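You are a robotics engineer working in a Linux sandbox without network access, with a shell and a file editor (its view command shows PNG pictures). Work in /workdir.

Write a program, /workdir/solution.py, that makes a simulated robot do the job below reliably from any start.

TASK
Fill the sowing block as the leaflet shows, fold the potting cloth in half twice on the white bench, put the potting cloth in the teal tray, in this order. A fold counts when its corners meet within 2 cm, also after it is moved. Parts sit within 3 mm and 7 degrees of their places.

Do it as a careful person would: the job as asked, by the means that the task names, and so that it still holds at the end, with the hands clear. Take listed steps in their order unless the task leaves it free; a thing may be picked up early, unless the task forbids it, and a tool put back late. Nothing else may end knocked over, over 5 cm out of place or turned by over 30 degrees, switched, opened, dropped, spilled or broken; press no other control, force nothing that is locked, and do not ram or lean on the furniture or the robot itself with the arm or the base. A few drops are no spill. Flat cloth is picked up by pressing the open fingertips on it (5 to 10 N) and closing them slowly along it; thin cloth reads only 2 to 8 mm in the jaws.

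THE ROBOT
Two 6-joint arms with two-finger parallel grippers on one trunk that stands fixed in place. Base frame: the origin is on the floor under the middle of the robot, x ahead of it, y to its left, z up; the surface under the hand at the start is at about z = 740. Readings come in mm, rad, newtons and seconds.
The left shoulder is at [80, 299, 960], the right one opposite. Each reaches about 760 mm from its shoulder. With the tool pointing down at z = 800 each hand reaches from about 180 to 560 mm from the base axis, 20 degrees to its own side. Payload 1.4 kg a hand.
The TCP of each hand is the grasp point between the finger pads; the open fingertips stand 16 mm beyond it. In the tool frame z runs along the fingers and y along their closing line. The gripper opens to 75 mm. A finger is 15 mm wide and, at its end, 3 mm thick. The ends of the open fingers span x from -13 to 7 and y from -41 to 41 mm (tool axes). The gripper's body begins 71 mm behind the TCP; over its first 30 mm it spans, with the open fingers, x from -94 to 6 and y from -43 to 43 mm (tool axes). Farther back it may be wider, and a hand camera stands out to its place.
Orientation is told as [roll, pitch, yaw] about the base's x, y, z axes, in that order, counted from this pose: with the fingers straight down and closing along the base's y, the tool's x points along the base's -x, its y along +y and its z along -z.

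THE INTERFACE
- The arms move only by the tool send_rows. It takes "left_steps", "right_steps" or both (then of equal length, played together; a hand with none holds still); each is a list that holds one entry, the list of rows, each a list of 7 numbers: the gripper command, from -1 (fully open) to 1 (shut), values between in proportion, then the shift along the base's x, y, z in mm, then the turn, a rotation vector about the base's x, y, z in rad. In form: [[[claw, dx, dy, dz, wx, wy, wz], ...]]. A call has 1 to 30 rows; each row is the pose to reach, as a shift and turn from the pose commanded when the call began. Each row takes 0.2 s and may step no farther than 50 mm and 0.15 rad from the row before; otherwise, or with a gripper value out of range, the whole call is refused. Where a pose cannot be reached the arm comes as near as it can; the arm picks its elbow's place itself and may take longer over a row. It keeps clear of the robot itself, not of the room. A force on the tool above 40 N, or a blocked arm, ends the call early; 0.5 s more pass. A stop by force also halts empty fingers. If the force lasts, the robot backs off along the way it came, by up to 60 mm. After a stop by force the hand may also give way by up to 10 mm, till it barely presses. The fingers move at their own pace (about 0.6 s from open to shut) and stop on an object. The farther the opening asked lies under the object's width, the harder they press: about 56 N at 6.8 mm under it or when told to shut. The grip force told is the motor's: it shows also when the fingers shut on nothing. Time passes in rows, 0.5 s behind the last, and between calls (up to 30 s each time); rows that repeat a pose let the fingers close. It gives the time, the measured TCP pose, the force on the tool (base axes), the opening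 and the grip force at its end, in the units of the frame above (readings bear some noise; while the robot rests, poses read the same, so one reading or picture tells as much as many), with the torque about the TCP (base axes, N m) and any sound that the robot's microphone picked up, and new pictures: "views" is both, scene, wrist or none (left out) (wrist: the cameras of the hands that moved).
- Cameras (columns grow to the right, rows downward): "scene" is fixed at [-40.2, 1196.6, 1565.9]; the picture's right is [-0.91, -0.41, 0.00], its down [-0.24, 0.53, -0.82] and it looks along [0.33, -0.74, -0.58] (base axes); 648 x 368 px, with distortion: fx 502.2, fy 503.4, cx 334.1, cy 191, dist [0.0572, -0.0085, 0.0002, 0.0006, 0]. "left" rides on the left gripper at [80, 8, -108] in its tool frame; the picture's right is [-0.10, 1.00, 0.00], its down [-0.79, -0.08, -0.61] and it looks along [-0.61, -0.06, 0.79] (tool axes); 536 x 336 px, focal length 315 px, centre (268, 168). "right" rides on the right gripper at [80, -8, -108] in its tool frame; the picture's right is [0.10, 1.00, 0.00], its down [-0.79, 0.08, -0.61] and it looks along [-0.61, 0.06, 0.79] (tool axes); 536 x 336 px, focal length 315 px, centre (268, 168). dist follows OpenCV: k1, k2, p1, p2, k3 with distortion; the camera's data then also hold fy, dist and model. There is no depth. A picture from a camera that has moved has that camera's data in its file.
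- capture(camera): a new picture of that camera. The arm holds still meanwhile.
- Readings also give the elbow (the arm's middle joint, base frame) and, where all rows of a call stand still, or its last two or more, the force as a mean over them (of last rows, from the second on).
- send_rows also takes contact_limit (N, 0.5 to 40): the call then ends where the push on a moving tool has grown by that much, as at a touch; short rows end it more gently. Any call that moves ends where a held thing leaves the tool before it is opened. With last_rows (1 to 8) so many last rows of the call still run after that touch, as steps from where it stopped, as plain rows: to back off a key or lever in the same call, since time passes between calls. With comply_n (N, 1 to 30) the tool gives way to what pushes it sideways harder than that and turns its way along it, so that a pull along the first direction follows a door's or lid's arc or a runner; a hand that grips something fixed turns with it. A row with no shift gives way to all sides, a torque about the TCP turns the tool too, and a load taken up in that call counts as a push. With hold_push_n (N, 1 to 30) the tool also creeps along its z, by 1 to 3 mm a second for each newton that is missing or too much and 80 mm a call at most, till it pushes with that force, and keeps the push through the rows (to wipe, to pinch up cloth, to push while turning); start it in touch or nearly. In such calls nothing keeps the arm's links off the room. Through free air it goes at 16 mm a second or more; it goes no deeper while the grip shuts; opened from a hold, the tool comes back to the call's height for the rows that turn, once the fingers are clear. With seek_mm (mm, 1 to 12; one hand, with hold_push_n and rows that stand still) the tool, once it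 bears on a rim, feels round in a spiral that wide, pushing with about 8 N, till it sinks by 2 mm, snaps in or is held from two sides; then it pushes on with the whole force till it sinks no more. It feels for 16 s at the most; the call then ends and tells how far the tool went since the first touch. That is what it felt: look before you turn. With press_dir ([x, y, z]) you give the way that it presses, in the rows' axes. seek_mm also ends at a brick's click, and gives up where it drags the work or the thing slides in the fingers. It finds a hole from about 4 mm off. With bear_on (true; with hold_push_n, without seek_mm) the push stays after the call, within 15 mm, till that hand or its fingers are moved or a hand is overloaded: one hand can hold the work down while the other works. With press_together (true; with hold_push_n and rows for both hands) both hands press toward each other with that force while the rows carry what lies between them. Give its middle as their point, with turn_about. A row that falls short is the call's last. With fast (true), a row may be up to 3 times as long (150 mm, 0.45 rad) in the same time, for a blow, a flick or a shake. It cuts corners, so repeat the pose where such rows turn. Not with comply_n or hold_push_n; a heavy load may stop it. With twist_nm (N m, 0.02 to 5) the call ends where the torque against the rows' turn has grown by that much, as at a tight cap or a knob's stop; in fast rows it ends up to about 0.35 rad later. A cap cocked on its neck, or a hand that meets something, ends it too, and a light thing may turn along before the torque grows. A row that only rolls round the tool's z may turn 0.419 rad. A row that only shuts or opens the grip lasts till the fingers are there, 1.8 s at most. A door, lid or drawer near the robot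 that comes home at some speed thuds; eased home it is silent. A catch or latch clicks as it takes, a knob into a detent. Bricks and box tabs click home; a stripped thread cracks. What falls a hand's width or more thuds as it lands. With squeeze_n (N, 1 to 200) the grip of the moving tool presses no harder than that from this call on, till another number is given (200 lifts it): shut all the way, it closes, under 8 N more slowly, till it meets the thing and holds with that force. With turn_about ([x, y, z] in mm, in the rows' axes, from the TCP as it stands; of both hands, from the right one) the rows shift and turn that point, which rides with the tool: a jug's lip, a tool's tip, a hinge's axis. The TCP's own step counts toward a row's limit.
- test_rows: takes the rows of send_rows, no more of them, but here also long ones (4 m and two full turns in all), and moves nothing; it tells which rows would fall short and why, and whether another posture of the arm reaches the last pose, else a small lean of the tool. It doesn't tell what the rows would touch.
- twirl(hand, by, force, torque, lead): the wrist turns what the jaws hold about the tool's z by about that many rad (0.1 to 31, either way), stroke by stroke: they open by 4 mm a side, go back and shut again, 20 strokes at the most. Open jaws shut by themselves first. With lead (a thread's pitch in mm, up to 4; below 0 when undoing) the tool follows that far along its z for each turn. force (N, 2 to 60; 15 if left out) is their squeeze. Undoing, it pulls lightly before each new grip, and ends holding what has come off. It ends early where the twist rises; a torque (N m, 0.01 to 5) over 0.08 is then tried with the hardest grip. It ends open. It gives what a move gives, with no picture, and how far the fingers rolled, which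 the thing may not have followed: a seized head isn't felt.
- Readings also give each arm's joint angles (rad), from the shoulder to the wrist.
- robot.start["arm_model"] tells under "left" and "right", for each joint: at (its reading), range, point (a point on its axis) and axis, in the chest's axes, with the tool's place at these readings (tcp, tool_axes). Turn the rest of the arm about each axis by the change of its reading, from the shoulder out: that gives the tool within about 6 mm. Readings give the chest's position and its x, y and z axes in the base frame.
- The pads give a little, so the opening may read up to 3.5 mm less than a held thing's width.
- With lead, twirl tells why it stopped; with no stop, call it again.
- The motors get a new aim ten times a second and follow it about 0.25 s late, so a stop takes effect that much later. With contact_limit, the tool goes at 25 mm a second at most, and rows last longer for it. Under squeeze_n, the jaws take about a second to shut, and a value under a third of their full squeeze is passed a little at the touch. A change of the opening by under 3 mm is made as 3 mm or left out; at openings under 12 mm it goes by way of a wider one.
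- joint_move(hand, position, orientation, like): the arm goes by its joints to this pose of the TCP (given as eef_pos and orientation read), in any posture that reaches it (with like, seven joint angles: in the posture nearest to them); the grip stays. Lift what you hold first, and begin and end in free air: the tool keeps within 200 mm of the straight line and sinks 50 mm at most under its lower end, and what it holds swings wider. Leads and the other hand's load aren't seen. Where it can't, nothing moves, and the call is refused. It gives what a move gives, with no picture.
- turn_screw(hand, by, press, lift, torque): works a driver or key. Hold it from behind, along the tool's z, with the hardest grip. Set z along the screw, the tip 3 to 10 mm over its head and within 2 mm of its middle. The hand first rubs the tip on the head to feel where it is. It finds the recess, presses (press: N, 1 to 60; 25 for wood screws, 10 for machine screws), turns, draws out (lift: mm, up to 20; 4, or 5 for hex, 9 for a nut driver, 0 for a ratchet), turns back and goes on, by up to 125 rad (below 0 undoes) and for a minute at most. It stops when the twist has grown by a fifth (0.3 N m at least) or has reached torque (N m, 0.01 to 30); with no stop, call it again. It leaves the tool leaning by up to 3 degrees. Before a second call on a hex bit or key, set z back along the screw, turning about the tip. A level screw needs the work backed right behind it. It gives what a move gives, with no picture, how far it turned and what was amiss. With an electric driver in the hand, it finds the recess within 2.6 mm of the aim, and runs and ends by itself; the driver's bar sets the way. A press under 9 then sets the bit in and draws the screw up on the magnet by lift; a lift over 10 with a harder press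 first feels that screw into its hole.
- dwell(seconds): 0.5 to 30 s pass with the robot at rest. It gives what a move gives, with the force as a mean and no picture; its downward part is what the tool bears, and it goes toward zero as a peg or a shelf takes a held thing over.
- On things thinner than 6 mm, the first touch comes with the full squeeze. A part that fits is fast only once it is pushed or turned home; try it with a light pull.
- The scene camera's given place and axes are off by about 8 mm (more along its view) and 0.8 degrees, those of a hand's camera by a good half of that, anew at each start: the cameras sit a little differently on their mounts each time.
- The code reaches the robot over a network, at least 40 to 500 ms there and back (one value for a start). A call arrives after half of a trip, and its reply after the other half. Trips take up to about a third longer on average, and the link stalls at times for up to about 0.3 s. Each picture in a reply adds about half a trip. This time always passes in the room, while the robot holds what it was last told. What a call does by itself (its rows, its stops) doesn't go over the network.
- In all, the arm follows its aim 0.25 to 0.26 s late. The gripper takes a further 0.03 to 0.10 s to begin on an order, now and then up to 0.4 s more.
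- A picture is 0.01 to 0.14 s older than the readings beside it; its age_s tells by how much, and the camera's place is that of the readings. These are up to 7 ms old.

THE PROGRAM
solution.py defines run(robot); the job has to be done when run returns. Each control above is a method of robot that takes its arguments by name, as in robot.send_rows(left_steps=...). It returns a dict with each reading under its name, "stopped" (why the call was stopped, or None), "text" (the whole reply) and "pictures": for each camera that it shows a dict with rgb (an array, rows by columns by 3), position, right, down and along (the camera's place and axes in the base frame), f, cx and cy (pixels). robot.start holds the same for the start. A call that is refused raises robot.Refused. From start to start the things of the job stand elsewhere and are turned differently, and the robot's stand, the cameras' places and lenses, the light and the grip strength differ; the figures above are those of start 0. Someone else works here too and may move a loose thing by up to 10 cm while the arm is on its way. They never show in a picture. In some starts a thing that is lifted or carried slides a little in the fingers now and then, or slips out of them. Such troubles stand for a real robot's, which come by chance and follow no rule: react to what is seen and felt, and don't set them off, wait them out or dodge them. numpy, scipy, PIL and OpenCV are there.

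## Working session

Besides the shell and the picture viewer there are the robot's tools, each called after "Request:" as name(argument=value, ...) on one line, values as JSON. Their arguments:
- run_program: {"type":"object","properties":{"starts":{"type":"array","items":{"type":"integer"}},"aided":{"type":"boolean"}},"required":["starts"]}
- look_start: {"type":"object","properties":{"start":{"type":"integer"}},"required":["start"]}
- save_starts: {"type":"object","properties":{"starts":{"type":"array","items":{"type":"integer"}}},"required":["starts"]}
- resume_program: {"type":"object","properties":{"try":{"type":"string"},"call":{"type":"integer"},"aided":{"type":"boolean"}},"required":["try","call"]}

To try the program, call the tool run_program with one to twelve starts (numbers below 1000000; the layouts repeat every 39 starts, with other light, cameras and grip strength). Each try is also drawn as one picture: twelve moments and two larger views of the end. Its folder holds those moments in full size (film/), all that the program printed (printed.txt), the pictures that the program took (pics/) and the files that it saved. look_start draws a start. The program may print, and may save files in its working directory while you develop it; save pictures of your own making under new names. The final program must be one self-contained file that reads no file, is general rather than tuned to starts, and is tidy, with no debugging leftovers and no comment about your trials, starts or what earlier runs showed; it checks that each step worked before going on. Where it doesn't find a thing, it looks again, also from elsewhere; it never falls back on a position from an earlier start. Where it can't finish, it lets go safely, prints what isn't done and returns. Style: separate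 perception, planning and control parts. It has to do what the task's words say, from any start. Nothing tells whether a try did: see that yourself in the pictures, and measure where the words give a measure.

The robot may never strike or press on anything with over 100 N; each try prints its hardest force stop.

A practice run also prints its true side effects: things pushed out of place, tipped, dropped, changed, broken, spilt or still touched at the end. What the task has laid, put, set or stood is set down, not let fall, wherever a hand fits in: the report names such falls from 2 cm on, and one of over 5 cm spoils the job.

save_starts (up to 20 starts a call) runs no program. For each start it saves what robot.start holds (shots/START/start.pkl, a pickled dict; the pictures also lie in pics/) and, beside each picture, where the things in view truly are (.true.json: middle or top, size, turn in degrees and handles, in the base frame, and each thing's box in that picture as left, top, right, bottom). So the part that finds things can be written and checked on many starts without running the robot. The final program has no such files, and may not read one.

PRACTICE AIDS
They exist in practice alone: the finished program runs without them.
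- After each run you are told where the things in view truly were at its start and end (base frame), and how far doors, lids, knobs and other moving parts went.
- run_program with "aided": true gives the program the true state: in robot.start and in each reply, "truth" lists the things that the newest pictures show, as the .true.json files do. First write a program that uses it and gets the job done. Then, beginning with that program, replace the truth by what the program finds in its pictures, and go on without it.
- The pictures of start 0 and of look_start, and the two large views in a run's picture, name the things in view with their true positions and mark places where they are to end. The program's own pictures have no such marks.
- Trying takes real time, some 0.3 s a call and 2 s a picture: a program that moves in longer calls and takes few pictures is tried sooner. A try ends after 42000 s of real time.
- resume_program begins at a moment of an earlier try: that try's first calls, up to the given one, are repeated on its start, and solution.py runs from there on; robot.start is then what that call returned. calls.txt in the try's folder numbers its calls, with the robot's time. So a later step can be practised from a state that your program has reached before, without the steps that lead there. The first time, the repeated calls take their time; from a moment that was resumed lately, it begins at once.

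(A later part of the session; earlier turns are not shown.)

```bash
cd /workdir; ls; wc -l src/*; cat src/46_folds*
```

```text
__pycache__
dev
log.txt
pics
runs
shots
solution.py
src
start0
toy
view
   157 src/00_head.py
   149 src/10_things.py
    90 src/12_parts.py
   318 src/20_see.py
   111 src/25_seeparts.py
    94 src/28_seecloth.py
   135 src/40_plan.py
   161 src/44_grasps.py
   454 src/46_folds.py
   173 src/60_control.py
    79 src/64_press.py
   197 src/70_survey.py
   191 src/74_fill.py
    95 src/76_watch.py
   207 src/78_fold.py
    21 src/90_run.py
  2632 total


# ======================================================================================================
# Planning: work on the cloth
# ======================================================================================================

def border_of(low, high, count=7):
    """Points around a level rectangle."""
    points = grid_of(np.linspace(low[0], high[0], count), np.linspace(low[1], high[1], count), [0])
    return points[(np.isin(points[:, 0], (low[0], high[0]))) | np.isin(points[:, 1], (low[1], high[1]))]


class Site:
    """The bench's front edge and the things around the cloth: the filled block, the tray, the leaflet and what stands at the back."""

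    def __init__(self, edge, block, tray):
        self.edge, self.tray = edge, tray
        foot = [max(block[0, 3] + 80, edge + 415), block[1, 3] - 325, BENCH]
        leaning = pose_of(foot, about(1, 20 * DEG)) @ pose_of([100, 400, 100])
        self.boxes = {"block": (block, np.r_[Block.HALF, 72]), "tray": (tray, np.r_[Tray.OUTER.half, Tray.RIM - BENCH]),
                      "leaflet": (leaning, np.array([100, 400, 200])), "back": (pose_of([edge + 640, 0, BENCH]), np.array([100, 900, 150]))}

    def room(self, points, names=None):
        distances = [box_distance(apply(np.linalg.inv(pose), points), half)
                     for name, (pose, half) in self.boxes.items() if names is None or name in names]
        return np.minimum.reduce(distances)

    def hand_room(self, points):
        """A hand may also reach into the tray."""
        inside = (Tray.INNER - np.abs(apply(np.linalg.inv(self.tray), points)[..., :2])).min(-1)
        return np.minimum(self.room(points, ("block", "leaflet", "back")), np.maximum(self.room(points, ("tray",)), inside))

    def roomy_place(self, near, radius):
        """A place close to a given one where a round thing has room, or nearly."""
        shifts = grid_of(np.arange(-100, 101, 10), np.arange(-150, 151, 10), [0])
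        places = shifts + [*near[:2], BENCH]
        lack = radius - np.minimum(self.room(places), places[:, 0] - self.edge + 70)
        return places[np.hypot(5 * np.maximum(lack, 0), np.linalg.norm(shifts, axis=1)).argmin(), :2]

    def strains(self, rig, tools, gap):
        """How far tool poses go past the comfortable limits of an arm and its surroundings; 2 is too far."""
        kinematics, joints = rig.kinematics, rig.joints_for(tools, 1)
        miss = np.linalg.norm(rig.tool(joints)[..., :3, 3] - tools[..., :3, 3], axis=-1)
        past = np.maximum(kinematics.LIMITS[:, 0] + [0.05, 0.05, 0.2, 0.05, 0.05, 0.07] - joints, joints - kinematics.LIMITS[:, 1] + 0.06)
        balls = Hand.balls(gap)
        balls = np.r_[balls[:-3:3], balls[-3:]]
        centres = apply(tools, balls[:, :3])
        room = np.minimum(self.hand_room(centres), np.where(balls[:, 2] < -10, centres[..., 2] - BENCH + 6, np.inf)) - balls[:, 3]
        others = np.stack([(miss - 4) / 3, (14 - body_clearance(kinematics, joints, Hand.OPEN)) / 4, (12 - room.min(-1)) / 4], -1)
        return np.maximum(np.concatenate([past / [0.02, 0.02, 0.08, 0.025, 0.02, 0.025], others], -1), 0), joints


def best_values(rate, seeds, steps):
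    """Least squares over stacked trials; rate gives strains and dislikes. Returns values and their worst strain."""
    def misses(trials):
        return np.concatenate([part.reshape(len(trials), -1) for part in rate(trials)], 1)

    def slopes(values):
        table = misses(values + np.r_[np.zeros((1, len(steps))), np.diag(steps * 0.02)])
        return (table[1:] - table[0]).T / (steps * 0.02)

    fits = [least_squares(lambda values: misses(values[None])[0], seed, slopes, x_scale=steps, max_nfev=40, ftol=1e-3) for seed in seeds]
    values = min(fits, key=lambda fit: fit.cost).x
    return values, rate(values[None])[0].max()


def leaving(tool):
    """The way out of the laid cloth: back along the fingers, then up."""
    back = tool @ pose_of([0, 0, -35])
    return np.stack([back, shifted(back, 85 * UP)], -3)


def finger_tools(frames, offsets, lean, tilt, facing):
    """Tool poses that close along the x of level frames, with one fingertip at their origin and the grasp point so far ahead of it.

    lean points the fingers along x, tilt points them along y times facing.
    """
    leaning = frames[..., :3, :3] @ about(1, -lean)
    tips = frames[..., :3, 3] + leaning[..., 0] * np.asarray(offsets)[..., None]
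    return Hand.on_tips(tips, leaning @ about(2, facing * np.pi / 2) @ about(1, np.pi - tilt))


def stacked(parts):
    """The parts of a rating side by side, one row for each trial, counting only what is above zero."""
    return np.concatenate([np.maximum(part, 0).reshape(len(part), -1) for part in parts], 1)


class Pat:
    """A hand presses the packet's corners flat in the tray, since the pinch leaves the top one curled up.

    The values of a plan are the hand's yaw, tilt and lean.
    """

    GAP, FORCE, INSET = 6.0, 10.0, (11, 8)

    def __init__(self, site, rig, packet):
        border = apply(np.linalg.inv(packet.frame), packet.points)
        self.site, self.rig, self.spot = site, rig, apply(packet.frame, [*(border[[4, 5], [0, 1]] - self.INSET), 9])

    def tools(self, values):
        """Above the spot, near it and on it."""
        axes = about(2, values[..., 0]) @ about(0, values[..., 2]) @ about(1, np.pi - values[..., 1])
        return Hand.on_tips(self.spot + np.outer([110, 45, 0], UP), np.repeat(axes[..., None, :, :], 3, -3))

    def plan(self):
        """Finds the most upright hand that the arm can bring there; gives its worst strain."""
        def rate(values):
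            return stacked([self.site.strains(self.rig, self.tools(values), self.GAP)[0]]), (values - liked) / leeway

        liked, leeway = np.r_[heading(self.spot - self.rig.kinematics.base), 0, 0], np.array([60, 30, 25]) * DEG
        self.values, strain = best_values(rate, liked + leeway * np.array([[0, 0.7, 0], [1, 0.5, 0], [-1, 0.5, 0]]), leeway)
        return strain


class Drape:
    """The first fold: both hands pinch up a ridge across the cloth, lift it till the halves hang, and lay these down trailing.

    The ridge's frame has y along the ridge and x toward the trailing halves. The values of a plan are the place and
    yaw of that frame at the end and, for both hands, the tilt along the ridge at the pinch and afterwards, and the
    lean toward the trailing cloth when lifted, at touchdown and at the end.
    """

    GAP, FORCE, OFFSETS = 48.0, 12.0, (134, -134)
    # Share of the way to the laying frame, x in it, height, step apart, share of the second tilt and of the three leans.
    STATIONS = np.array([[0, 0, 110, 40, 0, 0, 0, 0], [0, 0, 45, 0, 0, 0, 0, 0], [0, 0, 0, 0, 0, 0, 0, 0], [0, 0, 192, 0, 0.2, 1, 0, 0],
                         [1, 213, 192, 0, 1, 0, 1, 0], [1, 213, 157, 0, 1, 0, 1, 0], [1, 203, 127, 0, 1, 0, 0.9, 0.1],
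                         [1, 153, 122, 0, 1, 0, 0.7, 0.3], [1, 20, 22, 0, 1, 0, 0, 1], [1, 0, 8, 0, 1, 0, 0, 1]])

    def __init__(self, site, rigs, cloth):
        self.site, self.rigs, self.ridge = site, rigs, place_of(cloth.frame)

    def between(self, first, counts):
        """So many stations on each leg from the given station on."""
        legs = zip(self.STATIONS[first:], self.STATIONS[first + 1:], counts)
        return np.concatenate([np.linspace(start, end, count + 1)[1:] for start, end, count in legs])

    def frames(self, values, stations):
        share = stations[:, 0]
        end = values[..., None, :3] + about(2, values[..., 2])[..., None, :, 0] * (stations[:, 1] / np.maximum(share, 1e-9))[:, None]
        frames = frame_at(self.ridge + (end - self.ridge) * share[:, None], self.ridge[2] + wrap(end[..., 2] - self.ridge[2]) * share)
        return shifted(frames, stations[:, 2:3] * UP)

    def tools(self, values, stations):
        frames, courses = self.frames(values, stations), []
        for hand, offset in enumerate(self.OFFSETS):
            tilts, leans = values[..., 3 + hand:7:2], values[..., 7 + hand::2]
            tilt = tilts[..., :1] + (tilts[..., 1:] - tilts[..., :1]) * stations[:, 4]
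            spots = frames @ pose_of(np.outer(offset + np.sign(offset) * stations[:, 3], [0, 1, 0]))
            courses.append(finger_tools(spots, 0.0, leans @ stations[:, 5:8].T, tilt, -np.sign(offset)))
        return courses

    def strains(self, values):
        stations = np.r_[self.STATIONS[:1], self.between(0, (1, 1, 2, 5, 1, 1, 1, 2, 1))]
        parts, balls = [], []
        for rig, tools in zip(self.rigs, self.tools(values, stations)):
            strains, joints = self.site.strains(rig, np.concatenate([tools, leaving(tools[:, -1])], 1), self.GAP)
            parts.append(strains)
            balls.append(arm_balls(rig.kinematics, joints))
        frames, (length, width) = self.frames(values, stations), Cloth.OPEN.half
        hanging = apply(frames[:, 4:10], grid_of([0], np.linspace(-width, width, 7), [14 - length]))
        swept = apply(frames[:, -1], border_of([-10, -width], [self.STATIONS[4, 1] + 15, width], 9))
        laid = apply(frames[:, -1], border_of([-10, -width], [length - 10, width], 2))
        return stacked([*parts, (18 - room_between(*balls)) / 4, (25 - self.site.room(hanging, ("block", "leaflet"))) / 10,
                        (6 - self.site.room(swept)) / 12, (self.site.edge + 4 - laid[..., 0]) / 8])

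    def plan(self):
        """Finds the values nearest to the liked ones that the arms can carry out; gives their worst strain.

        The folded cloth should come to lie where there is room to turn it.
        """
        def rate(values):
            lack = np.linalg.norm(Cloth.STRIP.half) + 12 - self.site.room(values[:, 1:2] * [0, 1, 0] + [liked[0] + 100, -20, BENCH], ("block", "tray"))
            return self.strains(values), np.c_[(values - liked) / leeway, (values[:, 5:7] - values[:, 3:5]) / (3 * DEG), np.maximum(lack, 0) / 15]

        liked = np.r_[max(self.site.edge + 30, 320), -60, np.array([0, 12, 12, 12, 12, 0, 0, 0, 0, 20, 20]) * DEG]
        leeway = np.r_[20, 70, np.array([6, 6, 6, 8, 8, 10, 10, 10, 10, 8, 8]) * DEG]
        self.values, strain = best_values(rate, liked + leeway * np.array([[0], [0.7], [-0.7]]), leeway)
        return strain

    @property
    def strip(self):
        """The frame of the folded cloth."""
        return frame_at(self.values, self.values[2]) @ pose_of([Cloth.STRIP.half[0] - 12, 0, 0])


@dataclass
class Pinch:
    """How a hand takes the strip's end. Its inner finger stands still on the cloth while the outer one closes on it.

    outer is where that finger starts, counted from the hem, and drop how much lower it runs; inset is counted from
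    the strip's side, and slack is how far the hand then gives way toward the other.
    """

    facing: int
    gap: float
    outer: float
    drop: float
    inset: float
    slack: float
    tilt: float

    @property
    def inner(self):
        return self.outer + self.gap


class Flip:
    """The second fold: both hands take the strip's near end, draw it up and lay it over onto the far end.

    The left hand has the open corner, the right one grips beside the first fold. Their outer fingers start on the
    bench and push the hems ahead of them, so that both layers buckle into the jaws. After the laying these fingers
    stroke the pinched end out and press it down.

    The frames of the two ends lie at their open corners, with x away from the robot. The values of a plan are the
    near frame's place and yaw, the x in it where the end hangs, and for both hands the turn, lean and tilt at the
    pinch, in the hang and at the end.
    """

    PINCHES = (Pinch(-1, 47.5, -5.8, 1.3, 17, 0, 22 * DEG), Pinch(1, 44, -5, 0, 23, 6, 12 * DEG))
    FORCE, CREEP, OVERSHOOT, ASIDE, OPENING = 15.0, 4.0, 10.5, 1.5, 30.0
    ABOVE, NEAR, ON, SHUT, RAISED, RISING, HANGING, OVER, DOWN, LAID, OPENED, STROKED, PRESSED, CLEAR = range(14)

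    def __init__(self, site, rigs, strip):
        self.site, self.rigs, self.far = site, rigs, None
        border = apply(np.linalg.inv(strip.frame), strip.points)
        self.near = strip.frame @ pose_of([border[4, 0], border[5, 1], 0], about(2, -90 * DEG))
        self.to_strip = np.linalg.inv(self.near) @ strip.frame
        sides = -self.PINCHES[0].inset, border[10, 0] - border[4, 0] + self.PINCHES[1].inset
        self.stations = [self.stations_of(*hand) for hand in zip(self.PINCHES, border[5, 1] - border[[5, 9], 1], sides)]

    def stations_of(self, pinch, hem, y):
        """Rows of frame (near, hang, far), the inner fingertip's x, y and z in it, gap, stage and share of the stage's lean."""
        x, gap, inside, length = hem + pinch.inner, pinch.gap, y + pinch.slack, Cloth.STRIP.half[1]
        crease, radius, stroked = self.OVERSHOOT - length, length - 12 - x, self.OPENING + self.OVERSHOOT - 11 - hem
        return np.array([
            [0, x, y - 25 * pinch.facing, 110, gap, 0, 1], [0, x, y, 45, gap, 0, 1], [0, x, y, 2, gap, 0, 1], [0, x + self.CREEP, y, 2, 0, 0, 1],
            [0, x + self.CREEP - 8, inside, 18, 0, 0.15, 1], [0.5, x / 2, inside, 95 - x / 2, 0, 0.6, 1], [1, 0, inside, 170 - x, 0, 1, 1],
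            [2, crease + 0.25 * radius, inside, 0.97 * radius, 0, 1.35, 1], [2, crease + 0.8 * radius, inside, 0.58 * radius, 0, 1.7, 1],
            [2, self.OVERSHOOT - x, inside, 8, 0, 2, 1], [2, self.OVERSHOOT - x + 10, inside, 12, self.OPENING, 2, 0.2],
            *([2, stroked, inside, z, self.OPENING, 2, 0.2] for z in (12, 6, 90))])

    def ends(self, values):
        """The near frame and the far one. Till it is seen, the far end is expected where the hanging strip drags it."""
        near = frame_at(values, values[..., 2])
        return near, near @ pose_of((values[..., 3:4] + 221) * [1, 0, 0]) if self.far is None else np.broadcast_to(self.far, near.shape)

    def tools(self, values, hand, stations=None):
        pinch, stations = self.PINCHES[hand], self.stations[hand] if stations is None else stations
        (near, far), (which, _, _, _, gap, stage, share) = self.ends(values), stations.T
        hang = near[..., None, :, :] @ pose_of((values[..., 3:4] * which)[..., None] * [1, 0, 0])
        frames = np.where(which[:, None, None] < 2, hang, (far @ pose_of([0, self.ASIDE, 0]))[..., None, :, :])
        weights = np.maximum(1 - np.abs(stage[:, None] - np.arange(3)), 0)
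        turn, lean, tilt = np.moveaxis(weights @ values[..., 4 + 9 * hand:13 + 9 * hand].reshape(values.shape[:-1] + (3, 3)), -1, 0)
        lean = lean * share + weights[:, 0] * np.arctan(pinch.drop / np.maximum(gap, 12))
        return finger_tools(frames @ pose_of(stations[:, 1:4], about(2, turn)), -gap / 2, lean, tilt, pinch.facing)

    def closing(self, hand, gaps):
        """The planned tool poses on the cloth at these gaps."""
        start, end = self.stations[hand][[self.ON, self.SHUT]]
        return self.tools(self.values, hand, end + np.outer(np.asarray(gaps) / self.PINCHES[hand].gap, start - end))

    def strains(self, values):
        tools = [self.tools(values, hand) for hand in (0, 1)]
        parts, joints = zip(*(self.site.strains(rig, course, self.OPENING) for rig, course in zip(self.rigs, tools)))
        arms = room_between(*(arm_balls(rig.kinematics, way) for rig, way in zip(self.rigs, joints)))
        balls = Hand.balls(20)[:-1]
        hands = room_between(*((apply(course[:, 1:], balls[:, :3]), balls[:, 3]) for course in tools))
        crease = apply(self.ends(values)[1], grid_of([-2 * Cloth.PACKET.half[0]], [0, -2 * Cloth.PACKET.half[1]], [0]))
        return stacked([*parts, (12 - arms) / 4, (14 - hands) / 2, (self.site.edge + 12 - crease[..., 0]) / 8])

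    def solve(self, liked, leeway, free, strains):
        """Finds the free values nearest to the liked ones that the arms can carry out; gives their worst strain."""
        def filled(chosen):
            values = np.tile(liked, (len(chosen), 1))
            values[:, free] = chosen
            return values

        def rate(chosen):
            values = filled(chosen)
            return strains(values), np.c_[(values - liked) / leeway, (values[:, [12, 21]] - values[:, [6, 15]]) / (5 * DEG)]

        chosen, strain = best_values(rate, [liked[free]], leeway[free])
        self.values = filled(chosen[None])[0]
        return strain

    def preferences(self, place):
        """The liked values with the near frame at a place, their leeway, and which of them may vary anywhere."""
        angles = [[0, lean * DEG, pinch.tilt] for pinch in self.PINCHES for lean in (0, -5, -30)]
        leeway = np.r_[25, 60, 10 * DEG, 25, np.tile([3, 3, 6, 10, 15, 6, 6, 6, 6], 2) * DEG]
        return np.r_[place, -45, np.ravel(angles)], leeway, np.setdiff1d(np.arange(3, 22), [5, 14])

    def plan(self):
        """For the strip as it lies."""
        return self.solve(*self.preferences(place_of(self.near)), self.strains)

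    def plan_end(self, far):
        """Anew from the hang on, for a far end that has been seen."""
        self.far = far
        return self.solve(self.values, self.preferences(np.zeros(3))[1], np.r_[10:13, 19:22], self.strains)

    def best_place(self):
        """The strip's place and yaw where the flip works best."""
        def strains(values):
            border = apply(self.ends(values)[0] @ self.to_strip, border_of(-Cloth.STRIP.half, Cloth.STRIP.half, 9))
            return stacked([self.strains(values), (15 - self.site.room(border)) / 12, (self.site.edge + 40 - border[..., 0]) / 10])

        liked, leeway, free = self.preferences([360, -20, 0])
        self.solve(liked, leeway, np.r_[:3, free], strains)
        return place_of(self.ends(self.values)[0] @ self.to_strip)

    @property
    def packet(self):
        """The frame of the folded cloth."""
        return self.ends(self.values)[1] @ pose_of([*-Cloth.PACKET.half, 0])


class Slide:
    """One hand presses its open fingertips on the cloth and takes it along an arc over the bench.

    The spot is chosen so that a plain pull there gives the wanted turn, since a twist makes the layers slip. The
    values of a plan are the cloth's place and yaw at the end, the spot and the hand's yaw in the cloth's frame,
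    and the hand's tilt at the start and at the end.
    """

    def __init__(self, site, rig, cloth, low, high):
        self.site, self.rig, self.start, self.half = site, rig, place_of(cloth.frame), cloth.outline.half
        self.low, self.high = np.array(low), np.array(high)

    def frames(self, values, shares):
        turn = wrap(values[..., 2:3] - self.start[2])
        chord = ((values[..., :2] - self.start[:2]) @ [1, 1j])[..., None]
        part = chord * np.exp(0.5j * turn * (shares - 1)) * shares * np.sinc(shares * turn / 2 / np.pi) / np.sinc(turn / 2 / np.pi)
        return frame_at(self.start[:2] + np.stack([part.real, part.imag], -1), self.start[2] + turn * shares)

    def tools(self, values, shares):
        hands = self.frames(values, shares) @ pose_of(values[..., None, 3:6] * [1, 1, 0], about(2, values[..., 5:6]))
        tilt = values[..., 6:7] + (values[..., 7:8] - values[..., 6:7]) * shares
        return Hand.on_tips(hands[..., :3, 3], hands[..., :3, :3] @ about(1, np.pi - tilt))

    def strains(self, values):
        shares = np.linspace(0, 1, 6)
        tools = self.tools(values, shares)
        arm = self.site.strains(self.rig, np.concatenate([tools, shifted(tools[:, [0, -1]], 110 * UP)], 1), Hand.OPEN)[0]
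        tips = values[:, None, 3:5] + about(2, values[:, 5])[:, None, :2, 1] * [[39], [-39]]
        border = apply(self.frames(values, shares), border_of(-self.half, self.half, 9))
        room, ahead = self.site.room(border), border[..., 0] - self.site.edge
        return stacked([arm, (self.low - tips) / 4, (tips - self.high) / 4, (np.minimum(room[:, :1], 10) - room) / 8,
                        (np.minimum(ahead[:, :1], 0) - ahead) / 25])

    def dislikes(self, values):
        """The twist that the fingertips must add to the pull, and how far they are from the cloth's leading side."""
        turn, radius = wrap(values[:, 2] - self.start[2]), 0.54 * np.linalg.norm(self.half)
        way = (values[:, :2] - self.start[:2]) @ [1, 1j] * np.exp(-1j * (self.start[2] + turn / 2)) / np.sinc(turn / 2 / np.pi)
        effort = np.hypot(np.abs(way), turn * radius) + 5
        pull = np.conj(values[:, 3:5] @ [1, 1j]) * way
        return np.c_[(turn * radius**2 - pull.imag) / effort / 25, (0.8 * self.half.min() * np.abs(way) - pull.real) / effort / 70]

    def plan(self, goal, leeway):
        """The plan that comes nearest to the goal's place and yaw; gives its cost and its worst strain."""
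        def rate(values):
            return self.strains(values), np.c_[(values[:, :3] - goal) / leeway, self.dislikes(values), values[:, 6:] / (35 * DEG)]

        turn = wrap(goal[2] - self.start[2])
        facing = heading((goal[:2] + self.start[:2]) / 2 - self.rig.kinematics.base[:2]) - self.start[2] - turn / 2
        seeds = [np.r_[goal, 0, 0, facing + swing, 0.2, 0.2] for swing in (0, -0.8, 0.8)]
        self.values, strain = best_values(rate, seeds, np.r_[leeway, 30, 30, 0.3, 0.2, 0.2])
        return sum((part**2).sum() for part in rate(self.values[None])), strain


def best_slide(site, rigs, cloth, goal, leeway):
    """The better arm's slide toward the goal, with the fingertips on all layers and off the springy folds."""
    half = cloth.outline.half
    low, high = 30 - half, half - 30
    if cloth.outline is not Cloth.OPEN:
        low[0] += 15
    if cloth.outline is Cloth.PACKET:
        low[1] += 15
    slides = [Slide(site, rig, cloth, low, high) for rig in rigs]
    ratings = [slide.plan(goal, leeway) for slide in slides]
    best = ratings.index(min(ratings))
    return slides[best], ratings[best][1]


class Haul:
    """A hand grips the packet across its last fold, raises that edge and trails the rest over the tray's rim.

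    The upper finger comes down on the front of the round fold, since behind its crest it would roll up the top layer.
    The values of a plan are the packet's place and yaw at the start, how far aside and how turned it ends in the
    tray, and the hand's tilt along the fold and its lean toward the trailing cloth, each at the grip and at the end.
    """

    GAP, OPENING, LEAN = 42.0, 22.0, 40 * DEG
    ABOVE, NEAR, ON, SHUT, RAISED, OVER, ACROSS, DOWN, LAID = range(9)
    # Frame (the fold at the start, the packet at the end), the lower fingertip's x and z in it, gap and share of the second angles.
    STATIONS = np.array([[0, -45, 110, GAP, 0], [0, -40, 35, GAP, 0], [0, -27, -1, GAP, 0], [0, 10, -1, 0, 0], [0, -9, 65, 0, 0.1],
                         [1, 76, 65, 0, 0.5], [1, -30, 65, 0, 0.9], [1, -68, 30, 0, 1], [1, -72, 12, 0, 1]])

    def __init__(self, site, rig, packet):
        self.site, self.rig, self.start = site, rig, place_of(packet.frame)
        self.fold = pose_of([apply(np.linalg.inv(packet.frame), packet.points[12])[0], 0, 0])
        self.middle = frame_at(site.tray[:2, 3], (heading(site.tray[:3, 0]) - np.pi / 4) % (np.pi / 2) + np.pi / 4)

    def ends(self, values):
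        """The packet's frames at the start and in the tray."""
        return frame_at(values, values[..., 2]), self.middle @ pose_of(values[..., 3:4] * [0, 1, 0], about(2, values[..., 4]))

    def tools(self, values):
        (start, end), (which, x, z, gap, share) = self.ends(values), self.STATIONS.T
        frames = np.where(which[:, None, None] < 1, (start @ self.fold)[..., None, :, :], end[..., None, :, :])
        tilt, lean = (values[..., k:k + 1] + (values[..., k + 1:k + 2] - values[..., k:k + 1]) * share for k in (5, 7))
        return finger_tools(frames @ pose_of(np.c_[x, 0 * x, z]), gap / 2, lean, tilt, -1)

    def bends(self, values):
        """How far the packet turns on its way to the tray, how far that way runs across it, and its length."""
        start, end = self.ends(values)
        turn, way = wrap(values[:, 2] - heading(end[:, :3, 0])), (start @ self.fold)[:, :3, 3] - apply(end, [self.STATIONS[self.OVER, 1], 0, 0])
        return turn, wrap(heading(way) - values[:, 2] + turn / 2), np.linalg.norm(way, axis=1)

    def strains(self, values):
        tools, (turn, across, length) = self.tools(values), self.bends(values)
        carrying = np.concatenate([tools[:, self.SHUT:], leaving(tools[:, -1])], 1)
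        corners = apply(np.linalg.inv(self.site.tray) @ self.ends(values)[1], border_of(-Cloth.PACKET.half, Cloth.PACKET.half, 2))
        return stacked([self.site.strains(self.rig, tools[:, :self.SHUT], self.GAP)[0],
                        self.site.strains(self.rig, carrying, self.OPENING)[0], (np.abs(corners[..., :2]) - Tray.INNER + 8) / 3,
                        (np.abs(turn) - 22 * DEG) / (8 * DEG), (np.abs(across) - 16 * DEG) / (8 * DEG), (length - 170) / 40])

    def solve(self, free, more):
        """Finds the free values nearest to the liked ones, heeding more strains; gives the worst strain."""
        def rate(chosen):
            values = np.tile(liked, (len(chosen), 1))
            values[:, free] = chosen
            bends = np.transpose(self.bends(values)) - [0, 0, 90]
            dislikes = np.c_[(values - liked) / leeway, (values[:, 6] - values[:, 5]) / (15 * DEG), bends / [15 * DEG, 8 * DEG, 25]]
            return stacked([self.strains(values), *more(values)]), dislikes

        liked, leeway = np.r_[self.start, 0, 0, 0, 0, self.LEAN, 28 * DEG], np.r_[150, 500, 5, 6, np.array([6, 25, 25, 3, 10]) * DEG]
        seed = np.r_[place_of(self.middle @ pose_of([255, 0, 0])), liked[3:]]
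        self.values = liked.copy()
        seeds = seed, seed + leeway * [0, 0, 0, 0, 0, 1, 1, 0, -1]
        self.values[free], strain = best_values(rate, [seed[free] for seed in seeds], np.r_[30, 30, 0.2, leeway[3:]][free])
        return strain

    def plan(self):
        """For the packet as it lies."""
        return self.solve(np.arange(3, 9), lambda values: [])

    def best_place(self):
        """The packet's place and yaw where the haul works best."""
        def more(values):
            border = apply(self.ends(values)[0], border_of(-Cloth.PACKET.half, Cloth.PACKET.half))
            return (30 - self.site.room(border)) / 12, (self.site.edge + 25 - border[..., 0]) / 10

        self.solve(np.arange(9), more)
        return self.values[:3]
```

```bash
cd /workdir; cat src/78_fold*; cat src/90_run*; cat dev/build.sh; cat dev/cw.py; cat dev/v1.py
```

```text
class Folding:
    """Folds the cloth twice and takes it to the tray."""

    HOLDING = 0.7

    def __init__(self, workplace):
        self.workplace, self.body, self.watch = workplace, workplace.body, Watch(workplace)
        self.arms, self.rigs = self.body.arms, [arm.rig for arm in self.body.arms]
        self.cloth, self.holders = None, []

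    def find(self, outline=None, frame=None):
        """See where the cloth is now: as expected in a new shape or frame, or else as it was."""
        expected = [] if frame is None else [(outline or self.cloth.outline, frame)]
        self.cloth = self.watch.find_cloth(*expected, (self.cloth.outline, self.cloth.frame))

    def hover(self, courses, gaps):
        """Bring the hands above the cloth, one after the other, and down to the second pose of their courses."""
        for arm in self.arms:
            if len(courses) > 1 or arm not in courses:
                self.workplace.park(arm)
        for (arm, course), gap in zip(courses.items(), gaps):
            self.body.travel(arm, arm.rig.joints_for(course[0]), gap)
        if not self.body.follow_all({arm: course[1:2] for arm, course in courses.items()}, 20, rest=1):
            raise Setback("the hands do not get down to the cloth")
        if not self.watch.unmoved(courses, self.cloth):
            raise Setback("the cloth is not where it was")

    def carry(self, courses, step, **options):
        """Move the hands that have gripped the cloth, and check that they still have it."""
        self.holders = list(courses)
        done = self.body.follow_all(courses, step, **options)
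        if min(arm.gap for arm in courses) < self.HOLDING:
            raise Setback("the cloth is not in the fingers")
        if not done and not self.body.follow_all({arm: course[-1:] for arm, course in courses.items()}, step / 2, **options):
            raise Setback("the hands are stopped on their way")

    def let_go(self, gap=25.0):
        arms, self.holders = self.holders, []
        self.body.play({arm: arm.wanted[None] for arm in arms}, dict.fromkeys(arms, gap), rest=1, touching=True)
        self.body.follow_all({arm: leaving(arm.goal) for arm in arms}, 12)

    def back_off(self):
        """Lower and let go whatever the hands still have of the cloth, and raise them."""
        if self.holders:
            drop = min(apply(arm.goal, Hand.TIP * UP)[2] for arm in self.holders) - Tray.RIM - 5
            self.body.follow_all({arm: [shifted(arm.goal, -max(drop, 0) * UP)] for arm in self.holders}, 12, touching=True)
            self.let_go()
        self.body.follow_all({arm: [shifted(arm.goal, max(CARRY_HEIGHT + 15 - arm.goal[2, 3], 0) * UP)] for arm in self.arms}, 15)

    def persist(self, step, complaint):
        """Repeat a step, which is told the number of the attempt, till it tells that it is done."""
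        for attempt in range(9):
            try:
                if step(attempt):
                    return
            except Setback as setback:
                say('SETBACK',setback); SHOT('setback')  # DEV
                self.back_off()
                self.find()
        raise Failure(complaint)

    def slide(self, goal, leeway):
        """Take the cloth toward a place and yaw, as far as an arm can, and see where it has got to.

        Where it would brush against things, it is only turned, or only taken to where there is room for that.
        """
        site, place = self.watch.site, place_of(self.cloth.frame)
        roomy = site.roomy_place(place, np.linalg.norm(self.cloth.outline.half) + 30)
        for aim, slack in ((goal, leeway), ([*roomy, goal[2]], [25, 25, leeway[2]]), ([*roomy, place[2]], leeway)):
            slide, strain = best_slide(site, self.rigs, self.cloth, np.array(aim), np.array(slack))
            if strain < 1.7:
                break
        say('slide',self.rigs.index(slide.rig),round(strain,1),np.round(goal/np.array([1,1,DEG])),np.round(slide.values/[1,1,DEG,1,1,DEG,DEG,DEG]))  # DEV
        if strain > 2.5:
            raise Failure("no hand can shift the cloth")
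        arm = self.arms[self.rigs.index(slide.rig)]
        ends = slide.tools(slide.values, np.array([0.0, 1.0]))
        tools = slide.tools(slide.values, np.linspace(0, 1, len(poses_between(*ends, 7, 0.06)) + 1))
        self.hover({arm: shifted(tools[0], np.outer([110, 45], UP))}, [Hand.OPEN])
        press = Press.onto(self.body, {arm: tools[0]}, 6)
        press.slide(arm, tools)
        press.ease()
        self.back_off()
        self.find(frame=frame_at(slide.values, slide.values[2]))
        SHOT('slid')  # DEV

    def worth_sliding(self, strain, goal, leeway):
        """Whether the cloth should go to a better place, rather than be worked on with this strain."""
        off = goal - place_of(self.cloth.frame)
        return strain > 2 or (np.abs([*off[:2], wrap(off[2])]) > leeway).any()

    def drape(self, drape):
        def courses(stations):
            return dict(zip(self.arms, drape.tools(drape.values, stations)))

        self.hover(courses(drape.STATIONS[:2]), [drape.GAP] * 2)
        Press.onto(self.body, {arm: course[0] for arm, course in courses(drape.STATIONS[2:3]).items()}, drape.FORCE).pinch_up()
        lift = drape.between(2, (12,))
        self.carry(courses(lift[:1]), 8, touching=True, rest=1)
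        self.carry(courses(np.r_[lift[1:], drape.between(3, (22,))]), 45)
        self.carry(courses(drape.between(4, (3, 3, 4, 12, 3))), 45)
        self.let_go()

    def fold_once(self):
        def step(attempt):
            drape = Drape(self.watch.site, self.rigs, self.cloth)
            strain = drape.plan()
            say('drape',round(strain,1),np.round(drape.values/np.r_[1,1,[DEG]*11]).astype(int).tolist())  # DEV
            if strain > 1 + min(0.2 * attempt, 1) or abs(place_of(self.cloth.frame)[2]) > 13 * DEG:
                self.slide(np.array([max(self.watch.edge + 180, 460), -40, 0]), [15, 100, 8 * DEG])
            else:
                self.drape(drape)
                self.find(Cloth.STRIP, drape.strip)
                SHOT('fold')  # DEV
            return self.cloth.outline is Cloth.STRIP

        self.cloth = self.watch.survey()
        SHOT('start')  # DEV
        self.persist(step, "the open cloth does not get folded")

    def flip(self, flip):
        def courses(first, last):
            return {arm: flip.tools(flip.values, hand)[first:last + 1] for hand, arm in enumerate(self.arms)}

        self.hover(courses(flip.ABOVE, flip.NEAR), [pinch.gap for pinch in flip.PINCHES])
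        press = Press.onto(self.body, {arm: course[0] for arm, course in courses(flip.ON, flip.ON).items()}, flip.FORCE)
        SHOT('press')  # DEV
        press.pinch({arm: partial(flip.closing, hand) for hand, arm in enumerate(self.arms)})
        self.carry(courses(flip.RAISED, flip.RAISED), 20, touching=True, rest=1)
        SHOT('pinched')  # DEV
        self.carry(courses(flip.RISING, flip.HANGING), 20, rest=1)
        for station in (flip.OVER, flip.DOWN):
            self.carry(courses(station, station), 12, rest=1)
            flip.plan_end(self.watch.far_end(flip.ends(flip.values)[1]))
            say('end',np.round(place_of(flip.far)/[1,1,DEG],1),np.round(flip.values[[10,11,12,19,20,21]]/DEG)); SHOT('in')  # DEV
        self.carry(courses(flip.DOWN, flip.LAID), 15, rest=1)
        SHOT('laid')  # DEV
        self.holders = []
        self.body.follow_all(courses(flip.OPENED, flip.OPENED), 6, dict.fromkeys(self.arms, flip.OPENING), touching=True, rest=1)
        self.body.follow_all(courses(flip.STROKED, flip.STROKED), 8, touching=True, rest=1)
        press = Press(self.body, {arm: course[0] for arm, course in courses(flip.PRESSED, flip.PRESSED).items()}, flip.FORCE)
        SHOT('under')  # DEV
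        press.ease()
        self.body.follow_all(courses(flip.CLEAR, flip.CLEAR), 15)

    def fold_again(self):
        def step(attempt):
            flip = Flip(self.watch.site, self.rigs, self.cloth)
            strain = flip.plan() if abs(wrap(place_of(self.cloth.frame)[2] - goal[2])) < 20 * DEG else np.inf
            say('flip',round(strain,1),strain<99 and np.round(flip.values/np.r_[1,1,DEG,1,[DEG]*18]).astype(int).tolist())  # DEV
            if strain > 0.8 + 0.15 * attempt and self.worth_sliding(strain, goal, leeway):
                self.slide(goal, leeway)
            else:
                self.flip(flip)
                self.find(Cloth.PACKET, flip.packet)
                SHOT('fold')  # DEV
            return self.cloth.outline is Cloth.PACKET

        goal, leeway = Flip(self.watch.site, self.rigs, self.cloth).best_place(), [12, 12, 5 * DEG]
        self.persist(step, "the cloth does not get folded a second time")

    def haul(self, haul):
        arm, tools = self.workplace.right, haul.tools(haul.values)
        self.hover({arm: tools[:haul.ON]}, [haul.GAP])
        on, shut = tools[[haul.ON, haul.SHUT]]
        self.body.follow(arm, [shifted(on, 5 * UP)], 10, rest=1)
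        self.body.settle(arm, shifted(on, 5 * UP), Hand.TIP * UP, 1.5, 2)
        self.body.follow(arm, [on], 5, touching=True)
        closing = nudged(on, np.outer(np.linspace(0.1, 1, 10), twist_between(on, shut)))
        SHOT('beak')  # DEV
        self.body.play({arm: arm.rig.joints_for(closing)}, {arm: 0.0}, rest=4, touching=True, squeeze_n=5)
        self.body.grip(arm, 0.0)
        SHOT('gripped')  # DEV
        self.carry({arm: tools[haul.RAISED:haul.OVER]}, 12)
        self.carry({arm: tools[haul.OVER:]}, 12)
        SHOT('in')  # DEV
        self.let_go(haul.OPENING)

    def pat(self):
        arm, pat = self.workplace.right, Pat(self.watch.site, self.rigs[1], self.cloth)
        if pat.plan() < 2:
            tools = pat.tools(pat.values)
            self.hover({arm: tools}, [pat.GAP])
            Press.onto(self.body, {arm: tools[-1]}, pat.FORCE).ease()
            self.back_off()
        SHOT('patted')  # DEV

    def put_away(self):
        def step(attempt):
            if self.watch.in_tray(self.cloth):
                self.pat()
                return True
            haul = Haul(self.watch.site, self.rigs[1], self.cloth)
            strain = haul.plan()
            say('haul',round(strain,1),np.round(haul.values/np.r_[1,1,DEG,1,[DEG]*5]).astype(int).tolist())  # DEV
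            goal, leeway = Haul(self.watch.site, self.rigs[1], self.cloth).best_place(), [20, 20, 6 * DEG]
            if strain > 1 + min(0.25 * attempt, 1) and self.worth_sliding(strain, goal, leeway):
                self.slide(goal, leeway)
            else:
                self.haul(haul)
                self.find(frame=haul.ends(haul.values)[1])
                SHOT('tray')  # DEV
            return False

        self.persist(step, "the cloth does not get into the tray")


def run(robot):
    workplace = Workplace(robot)
    filling, folding = Filling(workplace), Folding(workplace)
    steps = {"fill the sowing block": (filling.run, filling.back_off),
             "fold the cloth in half": (folding.fold_once, folding.back_off),
             "fold it in half again": (folding.fold_again, folding.back_off),
             "put the cloth in the teal tray": (folding.put_away, folding.back_off)}
    for count, (step, back_off) in enumerate(steps.values()):
        try:
            step()
        except Exception as trouble:
            say('FAILED',traceback.format_exc())  # DEV
            print(f"Stopped: {trouble}. Not done: {'; '.join(list(steps)[count:])}.")
            back_off()
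            break
    else:
        print("Done: the block is filled, and the cloth lies in the tray, folded twice.")
    for arm in workplace.body.arms:
        workplace.park(arm)
#!/bin/bash
# build.sh [experiment.py] : dev build with recorder;  build.sh final : tidy build
cd /workdir
if [ "$1" = final ]; then cat src/*.py | grep -v '# DEV$' > solution.py; else
cat src/*.py dev/devhead.py > dev/lib.py
if [ -n "$1" ]; then (cd dev; cat lib.py cals.py "$@") > solution.py; else cat dev/lib.py dev/devrun.py > solution.py; fi; fi
python3 -m py_compile solution.py
FARM={16:(309.1,319.4),55:(306.4,332.4),94:(301.1,256.2),133:(279.7,277.1),172:(293.9,264.8),211:(303.7,253.7),250:(324.6,272.0)}
ints=lambda a:' '.join('%d'%round(v) if v==v else '-' for v in np.ravel(a))
def setup(robot):
    global SHOT
    robot,W=begin(robot); F=Folding(W); T=robot.T; F.robot=robot
    F.number=next((k for k,v in FARM.items() if np.abs(np.array(robot.start['left_eef_pos'][:2])-v).max()<1.5),W.number)
    W.places={p:pose_of([*T[p.name]['centre'][:2],BENCH]) for p in PARTS if p.name in T}; init=Site.__init__
    def site(s,*a):
        init(s,*a); s.boxes['block']=(s.boxes['block'][0],np.r_[Block.HALF,15]); s.boxes.update({p.name:(P,np.array([16,16,80])) for p,P in W.places.items() if P[1,3]<260})
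    Site.__init__=site
    def shot(tag):
        W.body.read(robot.dwell(seconds=.5)); robot.capture(camera='scene'); t=T['potting cloth']; C=np.array(t['own_corners']); n=_CLOCK[0]
        if tag in('gathered','pinched','hang','laid','gripped','in','beak','under','over','press','push'):
            for a in W.body.arms: robot.capture(camera=a.side)
        say('SHOT',tag,n,' '.join('%d,%d,%d'%tuple(c-[0,0,740]) for c in C),'top',int(t['top_z']-740),'g',W.left.gap,W.right.gap)
        if tag in('start','slid','fold','tray'):
            c=F.cloth; D=apply(np.linalg.inv(c.frame),C)[:,:2]; kind={Cloth.OPEN:'O',Cloth.STRIP:'S',Cloth.PACKET:'P'}[c.outline]
            d=lambda i,j:np.linalg.norm(C[i]-C[j]); sp=0 if kind=='O' else max(d(0,3),d(1,2)) if kind=='S' else max(d(i,j) for i in range(4) for j in range(4))
            say('RESULT',kind,tag,round(sp),'at',ints(place_of(c.frame)/[1,1,DEG]),'|',' '.join('%d,%d'%tuple(np.round(p)) for p in D)); say('OFFS',kind,' | '.join(map(ints,c.offsets.reshape(4,5))))
    SHOT=shot; return F
def run(robot):
    F=setup(robot); v=dict(V.get(F.number,{})); say('RESULT',v); vary(F,v)
    try: F.fold_once(); F.fold_again(); F.put_away()
    except Exception: say('RESULT FAILED',traceback.format_exc()[-300:]); SHOT('end')
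V={n:dict(x=x) for n,x in ((2,-3),(11,-1),(12,-3),(13,1),(16,1),(23,-1),(55,-3),(94,-1),(133,1),(172,-3),(211,-1),(250,1))}
def vary(F,v):
    init=Drape.__init__
    def mine(s,site,rigs,cloth): init(s,site,rigs,cloth); s.ridge=place_of(cloth.frame@pose_of([v['x'],0,0]))
    Drape.__init__=mine
```

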